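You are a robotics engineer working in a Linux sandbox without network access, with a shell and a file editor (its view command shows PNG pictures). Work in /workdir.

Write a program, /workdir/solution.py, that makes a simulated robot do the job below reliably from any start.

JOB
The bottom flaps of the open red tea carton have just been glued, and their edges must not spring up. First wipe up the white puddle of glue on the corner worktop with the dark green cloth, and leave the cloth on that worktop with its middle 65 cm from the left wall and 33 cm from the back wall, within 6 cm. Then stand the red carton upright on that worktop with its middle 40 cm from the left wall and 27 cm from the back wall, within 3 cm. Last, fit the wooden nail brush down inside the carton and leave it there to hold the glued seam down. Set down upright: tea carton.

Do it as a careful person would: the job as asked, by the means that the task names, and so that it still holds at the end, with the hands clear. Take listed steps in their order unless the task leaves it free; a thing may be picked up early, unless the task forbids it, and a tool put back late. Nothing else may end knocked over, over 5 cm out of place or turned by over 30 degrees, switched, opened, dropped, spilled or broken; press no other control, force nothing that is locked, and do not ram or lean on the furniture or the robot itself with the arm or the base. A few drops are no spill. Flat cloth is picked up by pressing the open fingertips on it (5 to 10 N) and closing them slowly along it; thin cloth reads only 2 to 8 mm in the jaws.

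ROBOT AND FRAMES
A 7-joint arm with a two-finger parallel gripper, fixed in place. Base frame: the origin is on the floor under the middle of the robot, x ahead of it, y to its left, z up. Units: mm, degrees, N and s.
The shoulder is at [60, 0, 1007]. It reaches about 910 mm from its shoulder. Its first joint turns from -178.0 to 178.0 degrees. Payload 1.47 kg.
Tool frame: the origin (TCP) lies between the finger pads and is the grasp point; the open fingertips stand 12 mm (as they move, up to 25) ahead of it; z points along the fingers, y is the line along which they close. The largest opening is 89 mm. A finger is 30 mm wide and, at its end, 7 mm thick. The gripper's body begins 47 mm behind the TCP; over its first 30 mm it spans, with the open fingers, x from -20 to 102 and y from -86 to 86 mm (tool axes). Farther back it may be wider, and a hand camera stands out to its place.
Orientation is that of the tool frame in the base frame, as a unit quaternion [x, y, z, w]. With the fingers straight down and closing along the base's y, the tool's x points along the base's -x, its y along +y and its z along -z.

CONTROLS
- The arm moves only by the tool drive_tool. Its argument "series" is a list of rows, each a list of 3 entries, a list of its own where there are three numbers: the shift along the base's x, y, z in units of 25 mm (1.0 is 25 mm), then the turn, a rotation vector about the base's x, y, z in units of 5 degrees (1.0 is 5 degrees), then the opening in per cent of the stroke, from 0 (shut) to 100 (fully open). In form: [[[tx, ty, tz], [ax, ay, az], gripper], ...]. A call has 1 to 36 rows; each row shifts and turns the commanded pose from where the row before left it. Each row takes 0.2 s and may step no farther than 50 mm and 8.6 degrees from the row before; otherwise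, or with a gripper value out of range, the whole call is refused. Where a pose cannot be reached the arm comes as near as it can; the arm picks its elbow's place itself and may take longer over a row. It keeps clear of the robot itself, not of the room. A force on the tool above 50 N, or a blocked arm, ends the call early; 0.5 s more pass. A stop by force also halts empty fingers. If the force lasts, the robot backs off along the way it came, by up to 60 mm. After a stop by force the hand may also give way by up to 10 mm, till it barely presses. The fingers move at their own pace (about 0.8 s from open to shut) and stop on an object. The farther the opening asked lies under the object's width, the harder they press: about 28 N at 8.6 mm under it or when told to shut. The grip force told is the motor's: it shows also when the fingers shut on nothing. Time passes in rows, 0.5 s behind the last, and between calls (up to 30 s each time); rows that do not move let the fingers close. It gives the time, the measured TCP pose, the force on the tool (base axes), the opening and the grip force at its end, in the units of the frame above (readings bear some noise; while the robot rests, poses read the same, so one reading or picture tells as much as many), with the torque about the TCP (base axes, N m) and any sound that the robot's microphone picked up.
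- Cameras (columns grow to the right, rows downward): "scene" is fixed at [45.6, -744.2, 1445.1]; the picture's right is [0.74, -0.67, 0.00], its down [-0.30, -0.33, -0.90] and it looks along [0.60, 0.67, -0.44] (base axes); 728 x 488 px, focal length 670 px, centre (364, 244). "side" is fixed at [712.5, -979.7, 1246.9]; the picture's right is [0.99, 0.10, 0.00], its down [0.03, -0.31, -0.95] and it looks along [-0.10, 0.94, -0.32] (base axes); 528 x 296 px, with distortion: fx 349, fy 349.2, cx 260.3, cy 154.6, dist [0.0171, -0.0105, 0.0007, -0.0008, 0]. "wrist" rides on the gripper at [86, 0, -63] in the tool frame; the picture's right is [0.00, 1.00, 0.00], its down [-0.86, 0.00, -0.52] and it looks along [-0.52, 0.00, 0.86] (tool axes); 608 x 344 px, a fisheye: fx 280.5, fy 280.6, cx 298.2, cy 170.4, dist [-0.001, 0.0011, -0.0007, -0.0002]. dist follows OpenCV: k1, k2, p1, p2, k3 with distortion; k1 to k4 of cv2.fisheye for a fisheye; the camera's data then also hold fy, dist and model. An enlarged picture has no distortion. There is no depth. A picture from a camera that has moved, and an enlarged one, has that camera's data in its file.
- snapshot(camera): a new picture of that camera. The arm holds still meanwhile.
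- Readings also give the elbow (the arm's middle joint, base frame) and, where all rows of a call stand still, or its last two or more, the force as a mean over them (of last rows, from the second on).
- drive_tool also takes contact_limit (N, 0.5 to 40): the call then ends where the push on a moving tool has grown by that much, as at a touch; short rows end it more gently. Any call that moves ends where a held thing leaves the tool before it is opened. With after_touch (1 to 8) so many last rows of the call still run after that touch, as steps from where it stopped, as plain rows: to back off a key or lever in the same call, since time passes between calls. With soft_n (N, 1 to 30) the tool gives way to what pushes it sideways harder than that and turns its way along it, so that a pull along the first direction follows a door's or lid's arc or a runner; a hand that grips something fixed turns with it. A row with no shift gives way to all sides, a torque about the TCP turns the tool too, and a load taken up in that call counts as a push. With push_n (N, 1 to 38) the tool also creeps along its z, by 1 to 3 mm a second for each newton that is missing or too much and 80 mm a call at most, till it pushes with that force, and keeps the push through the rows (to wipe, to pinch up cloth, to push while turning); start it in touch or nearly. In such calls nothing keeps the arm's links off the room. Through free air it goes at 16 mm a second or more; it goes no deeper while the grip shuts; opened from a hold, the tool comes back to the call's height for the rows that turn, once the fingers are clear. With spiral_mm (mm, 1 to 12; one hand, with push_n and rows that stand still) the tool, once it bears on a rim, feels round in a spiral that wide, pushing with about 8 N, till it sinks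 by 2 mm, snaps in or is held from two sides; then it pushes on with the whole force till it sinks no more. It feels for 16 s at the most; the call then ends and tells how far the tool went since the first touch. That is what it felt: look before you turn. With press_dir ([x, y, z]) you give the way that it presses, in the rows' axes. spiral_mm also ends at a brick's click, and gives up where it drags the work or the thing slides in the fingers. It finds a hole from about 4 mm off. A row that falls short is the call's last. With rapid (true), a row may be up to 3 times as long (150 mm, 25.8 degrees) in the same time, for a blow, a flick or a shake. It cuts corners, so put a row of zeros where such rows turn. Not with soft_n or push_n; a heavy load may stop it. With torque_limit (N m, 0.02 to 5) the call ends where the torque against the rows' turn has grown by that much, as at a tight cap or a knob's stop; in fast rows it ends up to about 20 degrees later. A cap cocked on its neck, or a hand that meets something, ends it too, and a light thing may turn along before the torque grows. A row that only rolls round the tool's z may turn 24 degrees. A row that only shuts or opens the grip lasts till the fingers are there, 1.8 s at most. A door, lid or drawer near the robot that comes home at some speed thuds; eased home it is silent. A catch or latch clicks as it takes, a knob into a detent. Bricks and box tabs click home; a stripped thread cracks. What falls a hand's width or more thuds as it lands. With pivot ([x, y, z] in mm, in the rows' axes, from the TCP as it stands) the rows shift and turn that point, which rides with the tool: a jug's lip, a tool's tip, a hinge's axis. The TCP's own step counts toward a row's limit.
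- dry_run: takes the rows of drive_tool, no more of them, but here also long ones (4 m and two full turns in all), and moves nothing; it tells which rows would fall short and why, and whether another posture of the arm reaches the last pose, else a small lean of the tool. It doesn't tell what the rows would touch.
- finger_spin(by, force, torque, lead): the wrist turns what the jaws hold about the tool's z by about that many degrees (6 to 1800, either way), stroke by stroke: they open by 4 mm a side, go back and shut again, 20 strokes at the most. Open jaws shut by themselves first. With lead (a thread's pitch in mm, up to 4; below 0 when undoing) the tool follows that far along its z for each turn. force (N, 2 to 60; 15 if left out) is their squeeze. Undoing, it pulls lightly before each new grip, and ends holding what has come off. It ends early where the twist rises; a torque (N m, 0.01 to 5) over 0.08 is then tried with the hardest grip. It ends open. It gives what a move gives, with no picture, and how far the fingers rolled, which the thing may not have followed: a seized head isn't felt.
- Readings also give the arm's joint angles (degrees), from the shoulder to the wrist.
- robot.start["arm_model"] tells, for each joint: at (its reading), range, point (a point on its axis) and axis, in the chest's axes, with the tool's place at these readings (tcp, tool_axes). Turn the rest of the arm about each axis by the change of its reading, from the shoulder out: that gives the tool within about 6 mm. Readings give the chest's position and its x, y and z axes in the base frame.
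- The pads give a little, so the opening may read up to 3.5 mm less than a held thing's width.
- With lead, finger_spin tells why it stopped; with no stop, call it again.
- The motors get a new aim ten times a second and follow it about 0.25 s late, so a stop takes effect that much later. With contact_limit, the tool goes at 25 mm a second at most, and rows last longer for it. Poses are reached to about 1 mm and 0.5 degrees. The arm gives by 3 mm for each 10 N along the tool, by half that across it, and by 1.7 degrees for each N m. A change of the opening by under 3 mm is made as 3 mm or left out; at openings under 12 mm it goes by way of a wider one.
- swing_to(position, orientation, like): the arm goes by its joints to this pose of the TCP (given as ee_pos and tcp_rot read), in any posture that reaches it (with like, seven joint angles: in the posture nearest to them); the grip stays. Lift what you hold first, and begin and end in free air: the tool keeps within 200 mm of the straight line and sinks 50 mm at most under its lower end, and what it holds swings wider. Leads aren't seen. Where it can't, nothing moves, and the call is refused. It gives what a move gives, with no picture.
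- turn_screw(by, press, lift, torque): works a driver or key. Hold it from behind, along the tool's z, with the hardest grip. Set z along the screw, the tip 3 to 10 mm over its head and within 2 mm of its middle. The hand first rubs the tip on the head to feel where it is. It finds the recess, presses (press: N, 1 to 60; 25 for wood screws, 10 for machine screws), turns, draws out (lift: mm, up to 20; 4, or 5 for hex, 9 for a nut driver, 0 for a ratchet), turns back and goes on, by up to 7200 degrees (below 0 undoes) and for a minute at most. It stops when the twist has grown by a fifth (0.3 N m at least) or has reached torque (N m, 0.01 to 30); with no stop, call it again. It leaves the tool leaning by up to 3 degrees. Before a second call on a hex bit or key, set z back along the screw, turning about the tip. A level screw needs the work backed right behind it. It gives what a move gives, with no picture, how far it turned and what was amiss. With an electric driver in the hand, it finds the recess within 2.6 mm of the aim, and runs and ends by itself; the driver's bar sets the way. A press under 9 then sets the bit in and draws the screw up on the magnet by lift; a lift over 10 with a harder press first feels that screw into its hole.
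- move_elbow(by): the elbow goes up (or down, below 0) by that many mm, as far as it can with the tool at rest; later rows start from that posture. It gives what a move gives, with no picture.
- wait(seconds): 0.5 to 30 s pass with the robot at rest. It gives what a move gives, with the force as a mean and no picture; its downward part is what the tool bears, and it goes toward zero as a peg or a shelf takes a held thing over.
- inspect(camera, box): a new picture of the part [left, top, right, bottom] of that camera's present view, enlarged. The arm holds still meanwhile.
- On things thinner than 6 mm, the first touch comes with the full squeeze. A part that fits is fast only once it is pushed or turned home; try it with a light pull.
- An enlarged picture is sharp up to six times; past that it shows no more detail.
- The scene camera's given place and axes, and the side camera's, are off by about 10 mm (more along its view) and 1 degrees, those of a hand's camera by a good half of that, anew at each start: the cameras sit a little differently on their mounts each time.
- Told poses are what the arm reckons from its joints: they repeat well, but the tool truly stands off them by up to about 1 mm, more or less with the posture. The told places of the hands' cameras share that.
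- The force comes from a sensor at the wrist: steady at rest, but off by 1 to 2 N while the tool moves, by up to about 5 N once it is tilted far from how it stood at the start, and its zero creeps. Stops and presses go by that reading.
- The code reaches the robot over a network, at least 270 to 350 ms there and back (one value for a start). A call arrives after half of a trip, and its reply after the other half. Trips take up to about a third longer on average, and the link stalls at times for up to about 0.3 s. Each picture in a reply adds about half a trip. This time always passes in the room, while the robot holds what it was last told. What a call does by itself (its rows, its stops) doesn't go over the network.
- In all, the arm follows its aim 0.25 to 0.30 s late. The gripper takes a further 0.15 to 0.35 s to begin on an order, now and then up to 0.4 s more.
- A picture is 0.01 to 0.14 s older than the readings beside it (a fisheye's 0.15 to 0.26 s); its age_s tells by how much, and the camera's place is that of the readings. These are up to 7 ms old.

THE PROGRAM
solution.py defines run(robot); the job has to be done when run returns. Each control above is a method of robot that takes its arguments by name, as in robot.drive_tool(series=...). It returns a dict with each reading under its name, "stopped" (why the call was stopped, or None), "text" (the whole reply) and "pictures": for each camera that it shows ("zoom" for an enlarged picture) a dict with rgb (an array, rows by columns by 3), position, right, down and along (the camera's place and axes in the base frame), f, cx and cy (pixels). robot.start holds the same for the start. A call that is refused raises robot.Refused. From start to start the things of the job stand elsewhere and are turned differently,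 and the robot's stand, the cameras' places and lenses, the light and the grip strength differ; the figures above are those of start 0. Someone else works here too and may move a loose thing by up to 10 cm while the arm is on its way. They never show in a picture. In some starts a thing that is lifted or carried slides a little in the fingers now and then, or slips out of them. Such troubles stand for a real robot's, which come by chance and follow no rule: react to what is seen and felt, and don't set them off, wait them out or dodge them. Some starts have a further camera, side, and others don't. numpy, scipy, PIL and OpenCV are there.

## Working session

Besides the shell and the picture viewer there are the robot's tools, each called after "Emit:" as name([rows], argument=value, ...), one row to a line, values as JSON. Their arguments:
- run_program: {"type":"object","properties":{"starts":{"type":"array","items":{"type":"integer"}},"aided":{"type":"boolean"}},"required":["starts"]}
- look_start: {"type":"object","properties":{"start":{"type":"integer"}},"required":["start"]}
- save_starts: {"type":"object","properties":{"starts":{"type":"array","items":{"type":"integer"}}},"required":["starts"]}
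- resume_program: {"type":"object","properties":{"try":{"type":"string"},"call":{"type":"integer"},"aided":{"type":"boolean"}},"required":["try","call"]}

Start 0 reads:
t: 0.0
ee_pos: [381.5, -222.6, 1207.8]
tcp_rot: [0.0, 1.0, 0.0, 0.0]
force: [0.0, 0.0, 0.0]
moment: [0.0, 0.0, 0.0]
grip_width: 88.8
gripper_force: 0.0
joint angles: [-40.0, -10.7, 4.4, 88.1, 0.9, 102.5, 144.6]
elbow: [59.9, 5.1, 1305.0]
chest position: [-0.0, 0.1, 1007.0]
chest axes: [[1.0, -0.0002, 0.0], [0.0002, 1.0, 0.0], [0.0, 0.0, 1.0]]
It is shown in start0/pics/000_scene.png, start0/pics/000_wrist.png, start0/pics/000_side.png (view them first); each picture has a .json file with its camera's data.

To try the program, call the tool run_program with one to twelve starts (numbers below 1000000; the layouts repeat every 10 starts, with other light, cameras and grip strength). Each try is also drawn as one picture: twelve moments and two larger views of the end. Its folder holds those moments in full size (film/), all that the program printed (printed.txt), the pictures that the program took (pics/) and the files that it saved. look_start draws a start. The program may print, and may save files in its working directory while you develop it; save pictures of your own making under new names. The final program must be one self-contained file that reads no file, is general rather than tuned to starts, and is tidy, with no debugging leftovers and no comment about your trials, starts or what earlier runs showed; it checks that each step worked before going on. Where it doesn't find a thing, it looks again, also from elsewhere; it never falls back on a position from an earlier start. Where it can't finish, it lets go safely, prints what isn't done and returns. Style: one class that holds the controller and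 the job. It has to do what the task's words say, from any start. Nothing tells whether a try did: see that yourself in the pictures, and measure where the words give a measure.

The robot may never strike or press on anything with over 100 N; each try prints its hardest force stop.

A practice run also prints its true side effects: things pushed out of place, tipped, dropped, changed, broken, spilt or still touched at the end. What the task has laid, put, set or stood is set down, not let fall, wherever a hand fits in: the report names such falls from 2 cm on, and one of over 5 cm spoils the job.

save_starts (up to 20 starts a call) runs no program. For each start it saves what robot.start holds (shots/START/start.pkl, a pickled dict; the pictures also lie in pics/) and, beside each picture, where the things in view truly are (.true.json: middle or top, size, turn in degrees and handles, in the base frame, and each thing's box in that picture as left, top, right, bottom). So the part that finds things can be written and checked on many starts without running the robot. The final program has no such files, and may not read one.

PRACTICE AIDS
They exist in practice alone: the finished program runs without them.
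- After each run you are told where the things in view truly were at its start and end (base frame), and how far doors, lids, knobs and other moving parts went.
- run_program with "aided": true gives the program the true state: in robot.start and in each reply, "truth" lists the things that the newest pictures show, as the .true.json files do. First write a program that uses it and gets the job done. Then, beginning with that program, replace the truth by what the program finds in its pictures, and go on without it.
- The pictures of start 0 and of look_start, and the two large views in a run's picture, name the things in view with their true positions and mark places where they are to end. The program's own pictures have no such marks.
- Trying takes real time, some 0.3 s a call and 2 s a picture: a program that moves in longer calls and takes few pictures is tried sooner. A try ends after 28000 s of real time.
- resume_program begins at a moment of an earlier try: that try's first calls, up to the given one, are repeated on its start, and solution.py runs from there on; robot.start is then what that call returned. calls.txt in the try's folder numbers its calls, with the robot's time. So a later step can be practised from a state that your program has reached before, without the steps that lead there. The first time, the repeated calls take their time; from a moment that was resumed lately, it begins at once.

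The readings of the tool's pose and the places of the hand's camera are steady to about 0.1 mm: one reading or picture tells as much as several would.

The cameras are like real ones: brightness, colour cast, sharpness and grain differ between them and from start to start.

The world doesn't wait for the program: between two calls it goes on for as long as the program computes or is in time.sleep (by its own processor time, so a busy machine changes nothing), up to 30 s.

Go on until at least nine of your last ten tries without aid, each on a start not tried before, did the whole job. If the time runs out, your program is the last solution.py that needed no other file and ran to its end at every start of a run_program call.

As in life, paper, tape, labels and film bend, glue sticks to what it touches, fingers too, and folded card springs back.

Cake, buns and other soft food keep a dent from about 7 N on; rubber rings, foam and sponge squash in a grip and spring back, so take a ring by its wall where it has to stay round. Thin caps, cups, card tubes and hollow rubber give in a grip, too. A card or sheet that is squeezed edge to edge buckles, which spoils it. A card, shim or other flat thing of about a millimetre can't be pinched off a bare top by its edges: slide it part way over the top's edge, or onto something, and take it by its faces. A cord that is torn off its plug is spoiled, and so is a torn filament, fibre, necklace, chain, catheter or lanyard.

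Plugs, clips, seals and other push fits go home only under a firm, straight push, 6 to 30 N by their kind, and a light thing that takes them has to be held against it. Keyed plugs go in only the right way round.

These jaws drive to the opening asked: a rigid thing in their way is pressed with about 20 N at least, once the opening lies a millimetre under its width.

```bash
cd /workdir; ls -laR . | head -50; cat start0/pics/*.json; nproc; free -g; python3 -c "import cv2, numpy, scipy; print(cv2.__version__, numpy.__version__, scipy.__version__)"; pip list 2>/dev/null
```

```text
.:
total 16
drwxr-xr-x  4 agent agent 4096 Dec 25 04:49 .
drwxr-xr-x 22 root  root  4096 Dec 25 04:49 ..
drwxr-xr-x  2 agent agent 4096 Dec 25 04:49 pics
drwxr-xr-x  3 agent agent 4096 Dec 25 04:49 start0

./pics:
total 8
drwxr-xr-x 2 agent agent 4096 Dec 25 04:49 .
drwxr-xr-x 4 agent agent 4096 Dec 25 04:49 ..

./start0:
total 12
drwxr-xr-x 3 agent agent 4096 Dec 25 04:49 .
drwxr-xr-x 4 agent agent 4096 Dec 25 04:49 ..
drwxr-xr-x 2 agent agent 4096 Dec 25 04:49 pics

./start0/pics:
total 932
drwxr-xr-x 2 agent agent   4096 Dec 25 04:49 .
drwxr-xr-x 3 agent agent   4096 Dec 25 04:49 ..
-rw-r--r-- 1 agent agent    195 Jan  1  1970 000_scene.json
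-rw-r--r-- 1 agent agent 496601 Jan  1  1970 000_scene.png
-rw-r--r-- 1 agent agent    275 Jan  1  1970 000_side.json
-rw-r--r-- 1 agent agent 191575 Jan  1  1970 000_side.png
-rw-r--r-- 1 agent agent    273 Jan  1  1970 000_wrist.json
-rw-r--r-- 1 agent agent 237648 Jan  1  1970 000_wrist.png
{"position": [45.6, -744.2, 1445.1], "right": [0.7415, -0.671, 0.0], "down": [-0.2965, -0.3277, -0.8971], "along": [0.6019, 0.6652, -0.4419], "f": 670.4, "cx": 364.0, "cy": 244.0, "age_s": 0.044}{"position": [712.5, -979.7, 1246.9], "right": [0.9949, 0.1004, 0.0], "down": [0.0317, -0.3145, -0.9487], "along": [-0.0953, 0.9439, -0.3161], "f": 349.0, "cx": 260.3, "cy": 154.6, "fy": 349.2, "dist": [0.0171, -0.0105, 0.0007, -0.0008, 0], "model": "radial", "age_s": 0.042}{"position": [295.2, -223.5, 1270.0], "right": [0.0008, 1.0, -0.0009], "down": [0.8555, -0.0003, 0.5179], "along": [0.5179, -0.0011, -0.8555], "f": 280.5, "cx": 298.2, "cy": 170.4, "fy": 280.6, "dist": [-0.001, 0.0011, -0.0007, -0.0002], "model": "fisheye", "age_s": 0.256}2
               total        used        free      shared  buff/cache   available
Mem:               3           0           3           0           0           3
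Swap:              0           0           0
4.12.0 2.3.5 1.16.1
```

View /workdir/start0/pics/000_scene.png

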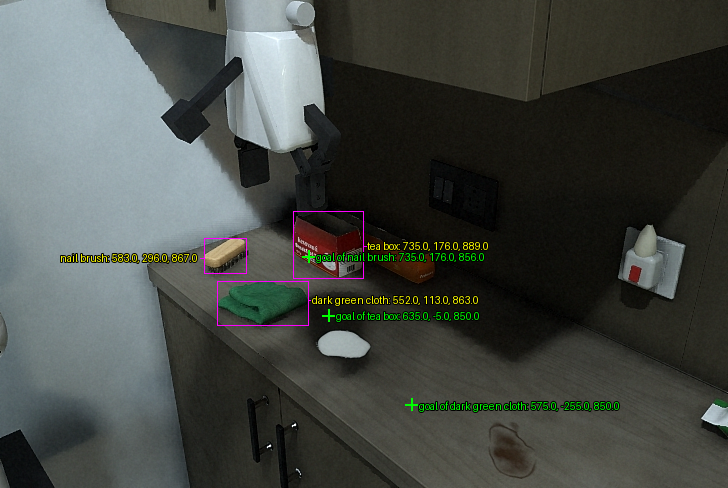

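View /workdir/start0/pics/000_wrist.png

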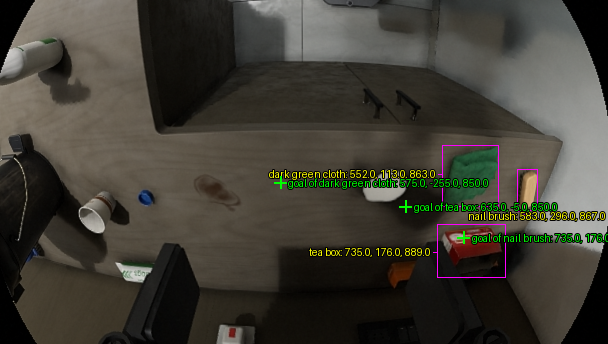

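View /workdir/start0/pics/000_side.png

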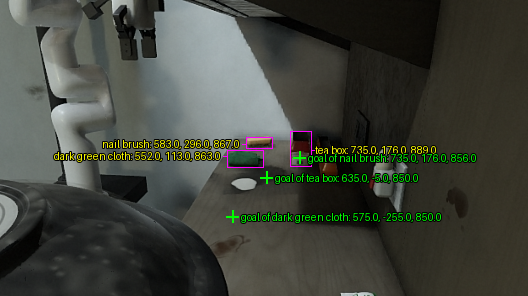

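Emit:
save_starts(starts=[0,1,2,3,4,5,6,7,8,9,10,11,12,13,14,15,16,17,18,19])

```text
shots/0: start.pkl, pics/000_scene.true.json, pics/000_wrist.true.json, pics/000_side.true.json
shots/1: start.pkl, pics/000_scene.true.json, pics/000_wrist.true.json, pics/000_side.true.json
shots/2: start.pkl, pics/000_scene.true.json, pics/000_wrist.true.json, pics/000_side.true.json
shots/3: start.pkl, pics/000_scene.true.json, pics/000_wrist.true.json, pics/000_side.true.json
shots/4: start.pkl, pics/000_scene.true.json, pics/000_wrist.true.json, pics/000_side.true.json
shots/5: start.pkl, pics/000_scene.true.json, pics/000_wrist.true.json, pics/000_side.true.json
shots/6: start.pkl, pics/000_scene.true.json, pics/000_wrist.true.json, pics/000_side.true.json
shots/7: start.pkl, pics/000_scene.true.json, pics/000_wrist.true.json, pics/000_side.true.json
shots/8: start.pkl, pics/000_scene.true.json, pics/000_wrist.true.json, pics/000_side.true.json
shots/9: start.pkl, pics/000_scene.true.json, pics/000_wrist.true.json, pics/000_side.true.json
shots/10: start.pkl, pics/000_scene.true.json, pics/000_wrist.true.json, pics/000_side.true.json
shots/11: start.pkl, pics/000_scene.true.json, pics/000_wrist.true.json, pics/000_side.true.json
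shots/12: start.pkl, pics/000_scene.true.json, pics/000_wrist.true.json, pics/000_side.true.json
shots/13: start.pkl, pics/000_scene.true.json, pics/000_wrist.true.json, pics/000_side.true.json
shots/14: start.pkl, pics/000_scene.true.json, pics/000_wrist.true.json, pics/000_side.true.json
shots/15: start.pkl, pics/000_scene.true.json, pics/000_wrist.true.json, pics/000_side.true.json
shots/16: start.pkl, pics/000_scene.true.json, pics/000_wrist.true.json, pics/000_side.true.json
shots/17: start.pkl, pics/000_scene.true.json, pics/000_wrist.true.json, pics/000_side.true.json
shots/18: start.pkl, pics/000_scene.true.json, pics/000_wrist.true.json, pics/000_side.true.json
shots/19: start.pkl, pics/000_scene.true.json, pics/000_wrist.true.json, pics/000_side.true.json
```

```bash
cd /workdir; ls shots/0 shots/0/pics; cat shots/0/pics/*.true.json; echo; python3 -c "
import pickle
s=pickle.load(open('shots/0/start.pkl','rb'))
for k,v in s.items():
    if k=='pictures':
        for c,p in v.items(): print(c,{a:(b if a!='rgb' else b.shape) for a,b in p.items()})
    else: print(k,':',v)
"
```

```text
shots/0:
pics
start.pkl

shots/0/pics:
000_scene.json
000_scene.png
000_scene.true.json
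000_side.json
000_side.png
000_side.true.json
000_wrist.json
000_wrist.png
000_wrist.true.json
{"time_s": 0.0, "things": [{"name": "dark green cloth", "centre": [552.0, 113.0, 863.0], "corners": [[604.0, 65.0, 862.0], [598.0, 173.0, 855.0], [488.0, 160.0, 856.0], [512.0, 60.0, 864.0]], "top_z": 882.0, "own_corners": [[598.0, 173.0, 855.0], [588.0, 162.0, 861.0], [612.0, 145.0, 855.0], [555.0, 180.0, 864.0]], "lies_open": 0.29, "box": [217, 281, 308, 325]}, {"name": "corner worktop", "top": [675.0, -35.0, 850.0], "size": [820.0, 380.0], "yaw": -90.0}, {"name": "tea box", "centre": [735.0, 176.0, 889.0], "size": [140.0, 66.0, 78.0], "yaw": -90.0, "tilt": 0, "foot_top_z": [850.0, 928.0], "box": [293, 211, 363, 278]}, {"name": "nail brush", "centre": [583.0, 296.0, 867.0], "size": [95.0, 36.0, 34.0], "yaw": 21.0, "tilt": 0, "foot_top_z": [850.0, 884.0], "box": [204, 238, 246, 273]}]}{"time_s": 0.0, "things": [{"name": "dark green cloth", "centre": [552.0, 113.0, 863.0], "corners": [[604.0, 65.0, 862.0], [598.0, 173.0, 855.0], [488.0, 160.0, 856.0], [512.0, 60.0, 864.0]], "top_z": 882.0, "own_corners": [[598.0, 173.0, 855.0], [588.0, 162.0, 861.0], [612.0, 145.0, 855.0], [555.0, 180.0, 864.0]], "lies_open": 0.29, "box": [227, 150, 263, 167]}, {"name": "corner worktop", "top": [675.0, -35.0, 850.0], "size": [820.0, 380.0], "yaw": -90.0}, {"name": "tea box", "centre": [735.0, 176.0, 889.0], "size": [140.0, 66.0, 78.0], "yaw": -90.0, "tilt": 0, "foot_top_z": [850.0, 928.0], "box": [290, 131, 311, 166]}, {"name": "nail brush", "centre": [583.0, 296.0, 867.0], "size": [95.0, 36.0, 34.0], "yaw": 21.0, "tilt": 0, "foot_top_z": [850.0, 884.0], "box": [246, 137, 272, 148]}]}{"time_s": 0.0, "things": [{"name": "dark green cloth", "centre": [552.0, 113.0, 863.0], "corners": [[604.0, 65.0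, 862.0], [598.0, 173.0, 855.0], [488.0, 160.0, 856.0], [512.0, 60.0, 864.0]], "top_z": 882.0, "own_corners": [[598.0, 173.0, 855.0], [588.0, 162.0, 861.0], [612.0, 145.0, 855.0], [555.0, 180.0, 864.0]], "lies_open": 0.29, "box": [442, 145, 498, 206]}, {"name": "corner worktop", "top": [675.0, -35.0, 850.0], "size": [820.0, 380.0], "yaw": -90.0}, {"name": "tea box", "centre": [735.0, 176.0, 889.0], "size": [140.0, 66.0, 78.0], "yaw": -90.0, "tilt": 0, "foot_top_z": [850.0, 928.0], "box": [437, 224, 505, 277]}, {"name": "nail brush", "centre": [583.0, 296.0, 867.0], "size": [95.0, 36.0, 34.0], "yaw": 21.0, "tilt": 0, "foot_top_z": [850.0, 884.0], "box": [517, 169, 537, 210]}]}
stopped : None
text : t: 0.0
ee_pos: [381.5, -222.6, 1207.8]
tcp_rot: [0.0, 1.0, 0.0, 0.0]
force: [0.0, 0.0, 0.0]
moment: [0.0, 0.0, 0.0]
grip_width: 88.8
gripper_force: 0.0
joint angles: [-40.0, -10.7, 4.4, 88.1, 0.9, 102.5, 144.6]
elbow: [59.9, 5.1, 1305.0]
chest position: [-0.0, 0.1, 1007.0]
chest axes: [[1.0, -0.0002, 0.0], [0.0002, 1.0, 0.0], [0.0, 0.0, 1.0]]
t : 0.0
ee_pos : [381.5, -222.6, 1207.8]
tcp_rot : [0.0, 1.0, 0.0, 0.0]
force : [0.0, 0.0, 0.0]
moment : [0.0, 0.0, 0.0]
grip_width : 88.8
gripper_force : 0.0
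joint angles : [-40.0, -10.7, 4.4, 88.1, 0.9, 102.5, 144.6]
elbow : [59.9, 5.1, 1305.0]
chest position : [-0.0, 0.1, 1007.0]
chest axes : [[1.0, -0.0002, 0.0], [0.0002, 1.0, 0.0], [0.0, 0.0, 1.0]]
scene {'position': array([  45.6, -744.2, 1445.1]), 'right': array([ 0.7415, -0.671 ,  0.    ]), 'down': array([-0.2965, -0.3277, -0.8971]), 'along': array([ 0.6019,  0.6652, -0.4419]), 'f': 670.4, 'cx': 364.0, 'cy': 244.0, 'age_s': 0.044, 'rgb': (488, 728, 3)}
wrist {'position': array([ 295.2, -223.5, 1270. ]), 'right': array([ 8.e-04,  1.e+00, -9.e-04]), 'down': array([ 8.555e-01, -3.000e-04,  5.179e-01]), 'along': array([ 0.5179, -0.0011, -0.8555]), 'f': 280.5, 'cx': 298.2, 'cy': 170.4, 'fy': 280.6, 'dist': array([-0.001 ,  0.0011, -0.0007, -0.0002]), 'model': 'fisheye', 'age_s': 0.256, 'rgb': (344, 608, 3)}
side {'position': array([ 712.5, -979.7, 1246.9]), 'right': array([0.9949, 0.1004, 0.    ]), 'down': array([ 0.0317, -0.3145, -0.9487]), 'along': array([-0.0953,  0.9439, -0.3161]), 'f': 349.0, 'cx': 260.3, 'cy': 154.6, 'fy': 349.2, 'dist': array([ 0.0171, -0.0105,  0.0007, -0.0008,  0.    ]), 'model': 'radial', 'age_s': 0.042, 'rgb': (296, 528, 3)}
arm_model : {'at': [-39.95, -10.7, 4.39, 88.13, 0.87, 102.51, 144.58], 'range': [[-175.0, 175.0], [-116.0, 118.0], [-175.0, 175.0], [-3.0, 181.0], [-175.0, 175.0], [-95.0, 178.0], [-175.0, 175.0]], 'point': [[60.0, 0.0, 0.0], [60.0, 0.0, 0.0], [18.3, 34.9, 287.9], [60.3, 5.0, 297.6], [319.6, -178.3, 447.6], [319.6, -178.3, 447.6], [381.6, -222.4, 350.7]], 'axis': [[0.0, 0.0, 1.0], [0.6422, 0.7666, 0.0], [-0.1423, 0.1192, 0.9826], [0.5826, 0.8126, -0.0142], [0.7951, -0.5663, 0.2171], [0.58, 0.8146, 0.0006], [0.0007, 0.0002, -1.0]], 'slides': [False, False, False, False, False, False, False], 'tcp': [381.7, -222.3, 200.9], 'tool_axes':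 [[-1.0, 0.0005, -0.0007], [0.0005, 1.0, 0.0002], [0.0007, 0.0002, -1.0]]}
```

```bash
cd /workdir; python3 -c "
import pickle,json
for i in range(20):
    s=pickle.load(open(f'shots/{i}/start.pkl','rb'))
    print(i,s['ee_pos'],s['tcp_rot'],list(s['pictures']),s['pictures']['scene']['position'],s['pictures']['scene']['along'],s['pictures']['scene']['f'], s.get('chest_position'))
    for c in ['scene']:
        t=json.load(open(f'shots/{i}/pics/000_{c}.true.json'))
        print('   ',t)
"
```

```text
0 [381.5, -222.6, 1207.8] [0.0, 1.0, 0.0, 0.0] ['scene', 'wrist', 'side'] [  45.6 -744.2 1445.1] [ 0.6019  0.6652 -0.4419] 670.4 None
    {'time_s': 0.0, 'things': [{'name': 'dark green cloth', 'centre': [552.0, 113.0, 863.0], 'corners': [[604.0, 65.0, 862.0], [598.0, 173.0, 855.0], [488.0, 160.0, 856.0], [512.0, 60.0, 864.0]], 'top_z': 882.0, 'own_corners': [[598.0, 173.0, 855.0], [588.0, 162.0, 861.0], [612.0, 145.0, 855.0], [555.0, 180.0, 864.0]], 'lies_open': 0.29, 'box': [217, 281, 308, 325]}, {'name': 'corner worktop', 'top': [675.0, -35.0, 850.0], 'size': [820.0, 380.0], 'yaw': -90.0}, {'name': 'tea box', 'centre': [735.0, 176.0, 889.0], 'size': [140.0, 66.0, 78.0], 'yaw': -90.0, 'tilt': 0, 'foot_top_z': [850.0, 928.0], 'box': [293, 211, 363, 278]}, {'name': 'nail brush', 'centre': [583.0, 296.0, 867.0], 'size': [95.0, 36.0, 34.0], 'yaw': 21.0, 'tilt': 0, 'foot_top_z': [850.0, 884.0], 'box': [204, 238, 246, 273]}]}
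1 [311.2, 238.1, 1179.7] [0.0, 1.0, 0.0, 0.0] ['scene', 'wrist', 'side'] [ 399.8 -635.  1402.4] [-0.015   0.994  -0.1085] 301.7 None
    {'time_s': 0.0, 'things': [{'name': 'dark green cloth', 'centre': [311.0, 470.0, 863.0], 'corners': [[381.0, 473.0, 862.0], [301.0, 545.0, 855.0], [232.0, 459.0, 856.0], [319.0, 404.0, 864.0]], 'top_z': 882.0, 'own_corners': [[301.0, 545.0, 855.0], [301.0, 530.0, 861.0], [330.0, 536.0, 855.0], [265.0, 520.0, 864.0]], 'lies_open': 0.29, 'box': [324, 347, 365, 366]}, {'name': 'corner worktop', 'top': [502.0, 453.0, 850.0], 'size': [820.0, 380.0], 'yaw': -45.0}, {'name': 'tea box', 'centre': [410.0, 536.0, 889.0], 'size': [140.0, 66.0, 78.0], 'yaw': -45.0, 'tilt': 0, 'foot_top_z': [850.0, 928.0], 'box': [355, 326, 390, 360]}, {'name': 'nail brush', 'centre': [179.0, 630.0, 867.0], 'size': [95.0, 36.0, 34.0], 'yaw': -99.0, 'tilt': 0, 'foot_top_z': [850.0, 884.0], 'box': [312, 329, 325, 344]}]}
2 [118.8, 373.3, 1171.2] [-0.001, 1.0, 0.0, 0.0] ['scene', 'wrist', 'side'] [ 610.  -561.  1434.8] [-0.0971  0.8999 -0.4252] 670.4 None
    {'time_s': 0.0, 'things': [{'name': 'dark green cloth', 'centre': [311.0, 400.0, 863.0], 'corners': [[381.0, 403.0, 862.0], [300.0, 474.0, 855.0], [232.0, 388.0, 856.0], [319.0, 334.0, 864.0]], 'top_z': 882.0, 'own_corners': [[300.0, 474.0, 855.0], [301.0, 460.0, 861.0], [330.0, 465.0, 855.0], [265.0, 449.0, 864.0]], 'lies_open': 0.29, 'box': [192, 293, 282, 336]}, {'name': 'corner worktop', 'top': [502.0, 382.0, 850.0], 'size': [820.0, 380.0], 'yaw': -45.0}, {'name': 'tea box', 'centre': [311.0, 624.0, 889.0], 'size': [140.0, 66.0, 78.0], 'yaw': -45.0, 'tilt': 0, 'foot_top_z': [850.0, 928.0], 'box': [238, 212, 302, 277]}, {'name': 'nail brush', 'centre': [208.0, 496.0, 867.0], 'size': [95.0, 36.0, 34.0], 'yaw': 141.0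, 'tilt': 0, 'foot_top_z': [850.0, 884.0], 'box': [179, 263, 220, 297]}]}
3 [234.9, 217.9, 1173.8] [-0.001, 1.0, 0.0, 0.0] ['scene', 'wrist', 'side'] [ 547.7 -379.9 1678.7] [-0.081   0.7354 -0.6727] 670.4 None
    {'time_s': 0.0, 'things': [{'name': 'dark green cloth', 'centre': [275.0, 435.0, 863.0], 'corners': [[345.0, 438.0, 862.0], [265.0, 510.0, 855.0], [196.0, 423.0, 856.0], [284.0, 369.0, 864.0]], 'top_z': 882.0, 'own_corners': [[265.0, 510.0, 855.0], [265.0, 495.0, 861.0], [295.0, 501.0, 855.0], [230.0, 485.0, 864.0]], 'lies_open': 0.29, 'box': [229, 243, 315, 298]}, {'name': 'corner worktop', 'top': [467.0, 417.0, 850.0], 'size': [820.0, 380.0], 'yaw': -45.0}, {'name': 'tea box', 'centre': [384.0, 591.0, 889.0], 'size': [140.0, 66.0, 78.0], 'yaw': -45.0, 'tilt': 0, 'foot_top_z': [850.0, 928.0], 'box': [314, 168, 384, 246]}, {'name': 'nail brush', 'centre': [241.0, 735.0, 867.0], 'size': [95.0, 36.0, 34.0], 'yaw': -31.0, 'tilt': 0, 'foot_top_z': [850.0, 884.0], 'box': [268, 150, 310, 182]}]}
4 [112.3, 366.3, 1174.9] [0.0, 1.0, 0.0, 0.0] ['scene', 'wrist', 'side'] [ 395.1 -636.5 1399.5] [-0.3297  0.8953 -0.2995] 336.6 None
    {'time_s': 0.0, 'things': [{'name': 'dark green cloth', 'centre': [205.0, 506.0, 863.0], 'corners': [[275.0, 509.0, 862.0], [194.0, 580.0, 855.0], [126.0, 494.0, 856.0], [213.0, 440.0, 864.0]], 'top_z': 882.0, 'own_corners': [[194.0, 580.0, 855.0], [195.0, 566.0, 861.0], [224.0, 571.0, 855.0], [159.0, 555.0, 864.0]], 'lies_open': 0.29, 'box': [404, 274, 446, 292]}, {'name': 'corner worktop', 'top': [396.0, 488.0, 850.0], 'size': [820.0, 380.0], 'yaw': -45.0}, {'name': 'tea box', 'centre': [115.0, 706.0, 889.0], 'size': [140.0, 66.0, 78.0], 'yaw': -45.0, 'tilt': 0, 'foot_top_z': [850.0, 928.0], 'box': [400, 241, 430, 270]}, {'name': 'nail brush',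 'centre': [63.0, 610.0, 867.0], 'size': [95.0, 36.0, 34.0], 'yaw': -10.0, 'tilt': 0, 'foot_top_z': [850.0, 884.0], 'box': [385, 259, 408, 272]}]}
5 [223.9, -229.2, 1229.7] [0.0, 1.0, 0.001, 0.0] ['scene', 'wrist', 'side'] [ -53.7   88.3 1503.4] [ 0.3794 -0.6409 -0.6673] 342.8 None
    {'time_s': 0.0, 'things': [{'name': 'dark green cloth', 'centre': [435.0, -275.0, 863.0], 'corners': [[438.0, -345.0, 862.0], [510.0, -265.0, 855.0], [423.0, -196.0, 856.0], [369.0, -284.0, 864.0]], 'top_z': 882.0, 'own_corners': [[510.0, -265.0, 855.0], [495.0, -266.0, 861.0], [501.0, -295.0, 855.0], [485.0, -230.0, 864.0]], 'lies_open': 0.29}, {'name': 'corner worktop', 'top': [417.0, -467.0, 850.0], 'size': [820.0, 380.0], 'yaw': -135.0}, {'name': 'tea box', 'centre': [673.0, -293.0, 889.0], 'size': [140.0, 66.0, 78.0], 'yaw': -135.0, 'tilt': 0, 'foot_top_z': [850.0, 928.0]}, {'name': 'nail brush', 'centre': [562.0, -211.0, 867.0], 'size': [95.0, 36.0, 34.0], 'yaw': 23.0, 'tilt': 0, 'foot_top_z': [850.0, 884.0]}]}
6 [251.9, 198.0, 1199.3] [0.0, 1.0, 0.0, 0.0] ['scene', 'wrist', 'side'] [ 225.  -640.  1553.9] [ 0.3279  0.6637 -0.6723] 351.0 None
    {'time_s': 0.0, 'things': [{'name': 'dark green cloth', 'centre': [205.0, 506.0, 863.0], 'corners': [[275.0, 509.0, 862.0], [194.0, 580.0, 855.0], [126.0, 494.0, 856.0], [213.0, 440.0, 864.0]], 'top_z': 882.0, 'own_corners': [[194.0, 580.0, 855.0], [195.0, 566.0, 861.0], [224.0, 571.0, 855.0], [159.0, 555.0, 864.0]], 'lies_open': 0.29, 'box': [195, 185, 239, 206]}, {'name': 'corner worktop', 'top': [396.0, 488.0, 850.0], 'size': [820.0, 380.0], 'yaw': -45.0}, {'name': 'tea box', 'centre': [213.0, 808.0, 889.0], 'size': [140.0, 66.0, 78.0], 'yaw': -45.0, 'tilt': 0, 'foot_top_z': [850.0, 928.0], 'box': [186, 137, 227, 166]}, {'name': 'nail brush',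 'centre': [282.0, 620.0, 867.0], 'size': [95.0, 36.0, 34.0], 'yaw': -44.0, 'tilt': 0, 'foot_top_z': [850.0, 884.0], 'box': [221, 166, 246, 179]}]}
7 [392.9, 83.1, 1213.9] [0.0, 1.0, 0.0, 0.0] ['scene', 'wrist', 'side'] [ 979.3 -572.5 1703.9] [-0.3582  0.7511 -0.5546] 670.4 None
    {'time_s': 0.0, 'things': [{'name': 'dark green cloth', 'centre': [275.0, 506.0, 863.0], 'corners': [[345.0, 509.0, 862.0], [265.0, 581.0, 855.0], [196.0, 494.0, 856.0], [284.0, 440.0, 864.0]], 'top_z': 882.0, 'own_corners': [[265.0, 581.0, 855.0], [265.0, 566.0, 861.0], [295.0, 571.0, 855.0], [230.0, 555.0, 864.0]], 'lies_open': 0.29, 'box': [243, 222, 304, 256]}, {'name': 'corner worktop', 'top': [466.0, 488.0, 850.0], 'size': [820.0, 380.0], 'yaw': -45.0}, {'name': 'tea box', 'centre': [436.0, 634.0, 889.0], 'size': [140.0, 66.0, 78.0], 'yaw': -45.0, 'tilt': 0, 'foot_top_z': [850.0, 928.0], 'box': [342, 188, 388, 249]}, {'name': 'nail brush', 'centre': [169.0, 610.0, 867.0], 'size': [95.0, 36.0, 34.0], 'yaw': -3.0, 'tilt': 0, 'foot_top_z': [850.0, 884.0], 'box': [241, 193, 279, 217]}, {'name': 'spray bottle trigger', 'centre': [630.0, -234.0, 1075.0], 'handles': [[625.0, -229.0, 1070.0]], 'moves': 'turns', 'axis': [-0.71, -0.71, 0.0], 'pivot': [633.0, -237.0, 1098.0], 'now': -0.0, 'shut_open': [0.0, 20.0]}]}
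8 [306.0, 95.8, 1163.0] [-0.001, 1.0, 0.0, 0.001] ['scene', 'wrist', 'side'] [-174.1  254.  1832.2] [ 0.4766  0.1446 -0.8671] 670.4 None
    {'time_s': 0.0, 'things': [{'name': 'dark green cloth', 'centre': [275.0, 506.0, 863.0], 'corners': [[345.0, 509.0, 862.0], [265.0, 581.0, 855.0], [196.0, 494.0, 856.0], [284.0, 440.0, 864.0]], 'top_z': 882.0, 'own_corners': [[265.0, 581.0, 855.0], [265.0, 566.0, 861.0], [295.0, 571.0, 855.0], [230.0, 555.0, 864.0]], 'lies_open': 0.29, 'box': [248, 231, 334, 318]}, {'name': 'corner worktop', 'top': [466.0, 488.0, 850.0], 'size': [820.0, 380.0], 'yaw': -45.0}, {'name': 'tea box', 'centre': [238.0, 722.0, 889.0], 'size': [140.0, 66.0, 78.0], 'yaw': -45.0, 'tilt': 0, 'foot_top_z': [850.0, 928.0], 'box': [104, 207, 207, 292]}, {'name': 'nail brush', 'centre': [179.0, 635.0, 867.0], 'size': [95.0, 36.0, 34.0], 'yaw': -169.0, 'tilt': 0, 'foot_top_z': [850.0, 884.0], 'box': [176, 269, 210, 329]}]}
9 [279.0, 335.3, 1235.9] [0.001, 1.0, 0.0, 0.002] ['scene', 'wrist', 'side'] [  90.4 -708.4 1565.6] [ 0.4578  0.6773 -0.5759] 670.4 None
    {'time_s': 0.0, 'things': [{'name': 'dark green cloth', 'centre': [452.0, 163.0, 863.0], 'corners': [[504.0, 115.0, 862.0], [498.0, 223.0, 855.0], [388.0, 210.0, 856.0], [412.0, 110.0, 864.0]], 'top_z': 882.0, 'own_corners': [[498.0, 223.0, 855.0], [488.0, 212.0, 861.0], [512.0, 195.0, 855.0], [455.0, 230.0, 864.0]], 'lies_open': 0.29, 'box': [200, 251, 286, 299]}, {'name': 'corner worktop', 'top': [575.0, 15.0, 850.0], 'size': [820.0, 380.0], 'yaw': -90.0}, {'name': 'tea box', 'centre': [613.0, 236.0, 889.0], 'size': [140.0, 66.0, 78.0], 'yaw': -90.0, 'tilt': 0, 'foot_top_z': [850.0, 928.0], 'box': [272, 177, 337, 252]}, {'name': 'nail brush', 'centre': [481.0, 369.0, 867.0], 'size': [95.0, 36.0, 34.0], 'yaw':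 114.0, 'tilt': 0, 'foot_top_z': [850.0, 884.0], 'box': [189, 197, 234, 228]}]}
10 [385.5, 69.0, 1221.3] [0.0, 1.0, 0.0, 0.001] ['scene', 'wrist', 'side'] [ -219.7 -1066.7  1248.9] [ 0.6616  0.7327 -0.1598] 670.4 None
    {'time_s': 0.0, 'things': [{'name': 'dark green cloth', 'centre': [552.0, 113.0, 863.0], 'corners': [[604.0, 66.0, 862.0], [598.0, 173.0, 855.0], [488.0, 161.0, 856.0], [512.0, 60.0, 864.0]], 'top_z': 882.0, 'own_corners': [[598.0, 173.0, 855.0], [588.0, 162.0, 861.0], [612.0, 145.0, 855.0], [555.0, 180.0, 864.0]], 'lies_open': 0.29, 'box': [217, 316, 288, 338]}, {'name': 'corner worktop', 'top': [675.0, -35.0, 850.0], 'size': [820.0, 380.0], 'yaw': -90.0}, {'name': 'tea box', 'centre': [735.0, 176.0, 889.0], 'size': [140.0, 66.0, 78.0], 'yaw': -90.0, 'tilt': 0, 'foot_top_z': [850.0, 928.0], 'box': [277, 274, 332, 319]}, {'name': 'nail brush', 'centre': [583.0, 296.0, 867.0], 'size': [95.0, 36.0, 34.0], 'yaw': 21.0, 'tilt': 0, 'foot_top_z': [850.0, 884.0], 'box': [206, 296, 239, 318]}]}
11 [18.6, 356.3, 1178.2] [0.0, 1.0, 0.0, 0.0] ['scene', 'wrist', 'side'] [ 497.5 -280.2 1783. ] [-0.0637  0.6481 -0.7589] 644.5 None
    {'time_s': 0.0, 'things': [{'name': 'dark green cloth', 'centre': [311.0, 470.0, 863.0], 'corners': [[381.0, 474.0, 862.0], [300.0, 545.0, 855.0], [231.0, 459.0, 856.0], [319.0, 405.0, 864.0]], 'top_z': 882.0, 'own_corners': [[300.0, 545.0, 855.0], [301.0, 531.0, 861.0], [330.0, 536.0, 855.0], [265.0, 520.0, 864.0]], 'lies_open': 0.29, 'box': [247, 225, 330, 283]}, {'name': 'corner worktop', 'top': [502.0, 453.0, 850.0], 'size': [820.0, 380.0], 'yaw': -45.0}, {'name': 'tea box', 'centre': [410.0, 536.0, 889.0], 'size': [140.0, 66.0, 78.0], 'yaw': -45.0, 'tilt': 0, 'foot_top_z': [850.0, 928.0], 'box': [313, 181, 385, 263]}, {'name': 'nail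 brush', 'centre': [179.0, 630.0, 867.0], 'size': [95.0, 36.0, 34.0], 'yaw': -99.0, 'tilt': 0, 'foot_top_z': [850.0, 884.0], 'box': [222, 164, 254, 203]}]}
12 [97.4, 379.7, 1206.3] [0.001, 1.0, 0.002, -0.002] ['scene', 'wrist', 'side'] [ 767.5 -446.7 1557.6] [-0.2618  0.7811 -0.5669] 670.4 None
    {'time_s': 0.0, 'things': [{'name': 'dark green cloth', 'centre': [311.0, 400.0, 863.0], 'corners': [[381.0, 403.0, 862.0], [300.0, 474.0, 855.0], [232.0, 388.0, 856.0], [319.0, 334.0, 864.0]], 'top_z': 882.0, 'own_corners': [[300.0, 474.0, 855.0], [301.0, 460.0, 861.0], [330.0, 465.0, 855.0], [265.0, 449.0, 864.0]], 'lies_open': 0.29, 'box': [225, 235, 306, 280]}, {'name': 'corner worktop', 'top': [502.0, 382.0, 850.0], 'size': [820.0, 380.0], 'yaw': -45.0}, {'name': 'tea box', 'centre': [311.0, 624.0, 889.0], 'size': [140.0, 66.0, 78.0], 'yaw': -45.0, 'tilt': 0, 'foot_top_z': [850.0, 928.0], 'box': [289, 149, 344, 219]}, {'name': 'nail brush', 'centre': [208.0, 496.0, 867.0], 'size': [95.0, 36.0, 34.0], 'yaw': 141.0, 'tilt': 0, 'foot_top_z': [850.0, 884.0], 'box': [224, 197, 258, 233]}]}
13 [102.2, 378.0, 1155.3] [0.0, 1.0, 0.0, 0.0] ['scene', 'wrist', 'side'] [ 515.8 -573.6 1325.9] [-0.0297  0.9554 -0.2939] 670.4 None
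    {'time_s': 0.0, 'things': [{'name': 'dark green cloth', 'centre': [275.0, 435.0, 863.0], 'corners': [[345.0, 438.0, 862.0], [265.0, 510.0, 855.0], [196.0, 423.0, 856.0], [284.0, 369.0, 864.0]], 'top_z': 882.0, 'own_corners': [[265.0, 510.0, 855.0], [265.0, 495.0, 861.0], [295.0, 501.0, 855.0], [230.0, 485.0, 864.0]], 'lies_open': 0.29, 'box': [179, 315, 274, 355]}, {'name': 'corner worktop', 'top': [467.0, 417.0, 850.0], 'size': [820.0, 380.0], 'yaw': -45.0}, {'name': 'tea box', 'centre': [384.0, 591.0, 889.0], 'size': [140.0, 66.0, 78.0], 'yaw': -45.0, 'tilt': 0, 'foot_top_z': [850.0, 928.0], 'box': [270, 252, 344, 319]}, {'name': 'nail brush', 'centre': [241.0, 735.0, 867.0], 'size': [95.0, 36.0, 34.0], 'yaw': -31.0, 'tilt': 0, 'foot_top_z': [850.0, 884.0], 'box': [223, 256, 265, 281]}]}
14 [299.2, 114.0, 1218.4] [0.001, 1.0, 0.0, -0.001] ['scene', 'wrist', 'side'] [ 402.6 -639.1 1554. ] [ 0.1748  0.7277 -0.6633] 342.7 None
    {'time_s': 0.0, 'things': [{'name': 'dark green cloth', 'centre': [204.0, 506.0, 863.0], 'corners': [[274.0, 509.0, 862.0], [194.0, 580.0, 855.0], [125.0, 494.0, 856.0], [213.0, 440.0, 864.0]], 'top_z': 882.0, 'own_corners': [[194.0, 580.0, 855.0], [195.0, 566.0, 861.0], [224.0, 571.0, 855.0], [159.0, 555.0, 864.0]], 'lies_open': 0.29, 'box': [217, 187, 260, 208]}, {'name': 'corner worktop', 'top': [396.0, 488.0, 850.0], 'size': [820.0, 380.0], 'yaw': -45.0}, {'name': 'tea box', 'centre': [115.0, 706.0, 889.0], 'size': [140.0, 66.0, 78.0], 'yaw': -45.0, 'tilt': 0, 'foot_top_z': [850.0, 928.0], 'box': [198, 151, 236, 183]}, {'name': 'nail brush', 'centre': [63.0, 610.0, 867.0], 'size': [95.0, 36.0, 34.0], 'yaw': -10.0, 'tilt': 0, 'foot_top_z': [850.0, 884.0], 'box': [187, 179, 215, 191]}]}
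15 [125.1, -383.5, 1169.8] [0.0, 1.0, 0.0, 0.0] ['scene', 'wrist', 'side'] [ -43.8   93.5 1505.5] [ 0.4601 -0.604  -0.6508] 378.3 None
    {'time_s': 0.0, 'things': [{'name': 'dark green cloth', 'centre': [435.0, -275.0, 863.0], 'corners': [[438.0, -345.0, 862.0], [510.0, -265.0, 855.0], [423.0, -196.0, 856.0], [369.0, -284.0, 864.0]], 'top_z': 882.0, 'own_corners': [[510.0, -265.0, 855.0], [495.0, -266.0, 861.0], [501.0, -295.0, 855.0], [485.0, -230.0, 864.0]], 'lies_open': 0.29, 'box': [271, 277, 322, 311]}, {'name': 'corner worktop', 'top': [417.0, -467.0, 850.0], 'size': [820.0, 380.0], 'yaw': -135.0}, {'name': 'tea box', 'centre': [673.0, -293.0, 889.0], 'size': [140.0, 66.0, 78.0], 'yaw': -135.0, 'tilt': 0, 'foot_top_z': [850.0, 928.0], 'box': [203, 225, 265, 268]}, {'name': 'nail brush', 'centre': [562.0, -211.0, 867.0], 'size': [95.0, 36.0, 34.0], 'yaw': 23.0, 'tilt': 0, 'foot_top_z': [850.0, 884.0], 'box': [216, 278, 258, 300]}, {'name': 'mug', 'centre': [406.0, -387.0, 1379.0], 'size': [116.0, 78.0, 95.0], 'yaw': 105.0, 'tilt': 0, 'foot_top_z': [1332.0, 1427.0], 'handles': [[392.0, -335.0, 1387.0]], 'box': [343, 0, 348, 68]}]}
16 [109.0, 346.5, 1187.0] [0.0, 1.0, 0.0, 0.0] ['scene', 'wrist', 'side'] [ 397.8 -637.6 1555.7] [-0.1415  0.822  -0.5516] 318.9 None
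    {'time_s': 0.0, 'things': [{'name': 'dark green cloth', 'centre': [205.0, 506.0, 863.0], 'corners': [[275.0, 509.0, 862.0], [194.0, 580.0, 855.0], [126.0, 494.0, 856.0], [213.0, 440.0, 864.0]], 'top_z': 882.0, 'own_corners': [[194.0, 580.0, 855.0], [195.0, 566.0, 861.0], [224.0, 571.0, 855.0], [159.0, 555.0, 864.0]], 'lies_open': 0.29, 'box': [348, 220, 384, 237]}, {'name': 'corner worktop', 'top': [396.0, 488.0, 850.0], 'size': [820.0, 380.0], 'yaw': -45.0}, {'name': 'tea box', 'centre': [213.0, 808.0, 889.0], 'size': [140.0, 66.0, 78.0], 'yaw': -45.0, 'tilt': 0, 'foot_top_z': [850.0, 928.0], 'box': [365, 179, 392, 205]}, {'name': 'nail brush', 'centre': [282.0, 620.0, 867.0], 'size': [95.0, 36.0, 34.0], 'yaw': -44.0, 'tilt': 0, 'foot_top_z': [850.0, 884.0], 'box': [379, 208, 397, 222]}]}
17 [296.5, 122.2, 1228.2] [-0.001, 1.0, 0.0, 0.0] ['scene', 'wrist', 'side'] [ 546.4 -585.6 1902.2] [-0.0502  0.7444 -0.6659] 670.4 None
    {'time_s': 0.0, 'things': [{'name': 'dark green cloth', 'centre': [275.0, 506.0, 863.0], 'corners': [[345.0, 509.0, 862.0], [265.0, 581.0, 855.0], [196.0, 494.0, 856.0], [284.0, 440.0, 864.0]], 'top_z': 882.0, 'own_corners': [[265.0, 581.0, 855.0], [265.0, 566.0, 861.0], [295.0, 571.0, 855.0], [230.0, 555.0, 864.0]], 'lies_open': 0.29, 'box': [230, 239, 298, 281]}, {'name': 'corner worktop', 'top': [466.0, 488.0, 850.0], 'size': [820.0, 380.0], 'yaw': -45.0}, {'name': 'tea box', 'centre': [436.0, 634.0, 889.0], 'size': [140.0, 66.0, 78.0], 'yaw': -45.0, 'tilt': 0, 'foot_top_z': [850.0, 928.0], 'box': [313, 186, 370, 248]}, {'name': 'nail brush', 'centre': [169.0, 610.0, 867.0], 'size': [95.0, 36.0, 34.0], 'yaw': -3.0, 'tilt': 0, 'foot_top_z': [850.0, 884.0], 'box': [232, 218, 249, 235]}]}
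18 [153.1, 410.3, 1192.4] [-0.001, 1.0, -0.001, 0.0] ['scene', 'wrist', 'side'] [ 405.2 -488.  1556.3] [ 0.34    0.7928 -0.5058] 363.9 None
    {'time_s': 0.0, 'things': [{'name': 'dark green cloth', 'centre': [275.0, 506.0, 863.0], 'corners': [[345.0, 509.0, 862.0], [265.0, 581.0, 855.0], [196.0, 494.0, 856.0], [284.0, 440.0, 864.0]], 'top_z': 882.0, 'own_corners': [[265.0, 581.0, 855.0], [265.0, 566.0, 861.0], [295.0, 571.0, 855.0], [230.0, 555.0, 864.0]], 'lies_open': 0.29, 'box': [163, 291, 217, 318]}, {'name': 'corner worktop', 'top': [466.0, 488.0, 850.0], 'size': [820.0, 380.0], 'yaw': -45.0}, {'name': 'tea box', 'centre': [238.0, 722.0, 889.0], 'size': [140.0, 66.0, 78.0], 'yaw': -45.0, 'tilt': 0, 'foot_top_z': [850.0, 928.0], 'box': [155, 245, 202, 281]}, {'name': 'nail brush', 'centre': [179.0, 635.0, 867.0], 'size': [95.0, 36.0, 34.0], 'yaw': -169.0, 'tilt': 0, 'foot_top_z': [850.0, 884.0], 'box': [141, 276, 175, 295]}]}
19 [309.1, -84.6, 1158.2] [0.0, 1.0, 0.0, 0.0] ['scene', 'wrist', 'side'] [  47.4 -792.5 1365.1] [ 0.5292  0.7755 -0.3445] 670.4 None
    {'time_s': 0.0, 'things': [{'name': 'dark green cloth', 'centre': [452.0, 163.0, 863.0], 'corners': [[504.0, 115.0, 862.0], [498.0, 223.0, 855.0], [388.0, 210.0, 856.0], [412.0, 110.0, 864.0]], 'top_z': 882.0, 'own_corners': [[498.0, 223.0, 855.0], [488.0, 212.0, 861.0], [512.0, 195.0, 855.0], [455.0, 230.0, 864.0]], 'lies_open': 0.29, 'box': [179, 312, 271, 353]}, {'name': 'corner worktop', 'top': [575.0, 15.0, 850.0], 'size': [820.0, 380.0], 'yaw': -90.0}, {'name': 'tea box', 'centre': [613.0, 236.0, 889.0], 'size': [140.0, 66.0, 78.0], 'yaw': -90.0, 'tilt': 0, 'foot_top_z': [850.0, 928.0], 'box': [260, 247, 326, 316]}, {'name': 'nail brush', 'centre': [481.0, 369.0, 867.0], 'size': [95.0, 36.0, 34.0], 'yaw':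 114.0, 'tilt': 0, 'foot_top_z': [850.0, 884.0], 'box': [174, 269, 219, 297]}]}
```

```bash
cd /workdir; mkdir -p dev view; cat > dev/mont.py <<'E'
import pickle,sys,numpy as np,cv2
def load(i): return pickle.load(open(f'/workdir/shots/{i}/start.pkl','rb'))
def mont(ims,cols):
    h=max(i.shape[0] for i in ims); w=max(i.shape[1] for i in ims)
    rows=(len(ims)+cols-1)//cols
    o=np.zeros((rows*h,cols*w,3),np.uint8)
    for k,i in enumerate(ims):
        r,c=divmod(k,cols); o[r*h:r*h+i.shape[0],c*w:c*w+i.shape[1]]=i
    return o
if __name__=='__main__':
    cam=sys.argv[1]; ids=[int(a) for a in sys.argv[3:]]
    ims=[]
    for i in ids:
        im=load(i)['pictures'][cam]['rgb'][:,:,::-1].copy()
        cv2.putText(im,str(i),(5,25),0,0.9,(0,255,255),2); ims.append(im)
    cv2.imwrite(sys.argv[2],mont(ims,3 if len(ims)>4 else 2))
E
python3 dev/mont.py scene view/s0.png 0 1 2 3 4 5 6 7 8 9; python3 dev/mont.py wrist view/w0.png 0 1 2 3 4 5 6 7 8 9 10 11
```

```text
(no output)
```

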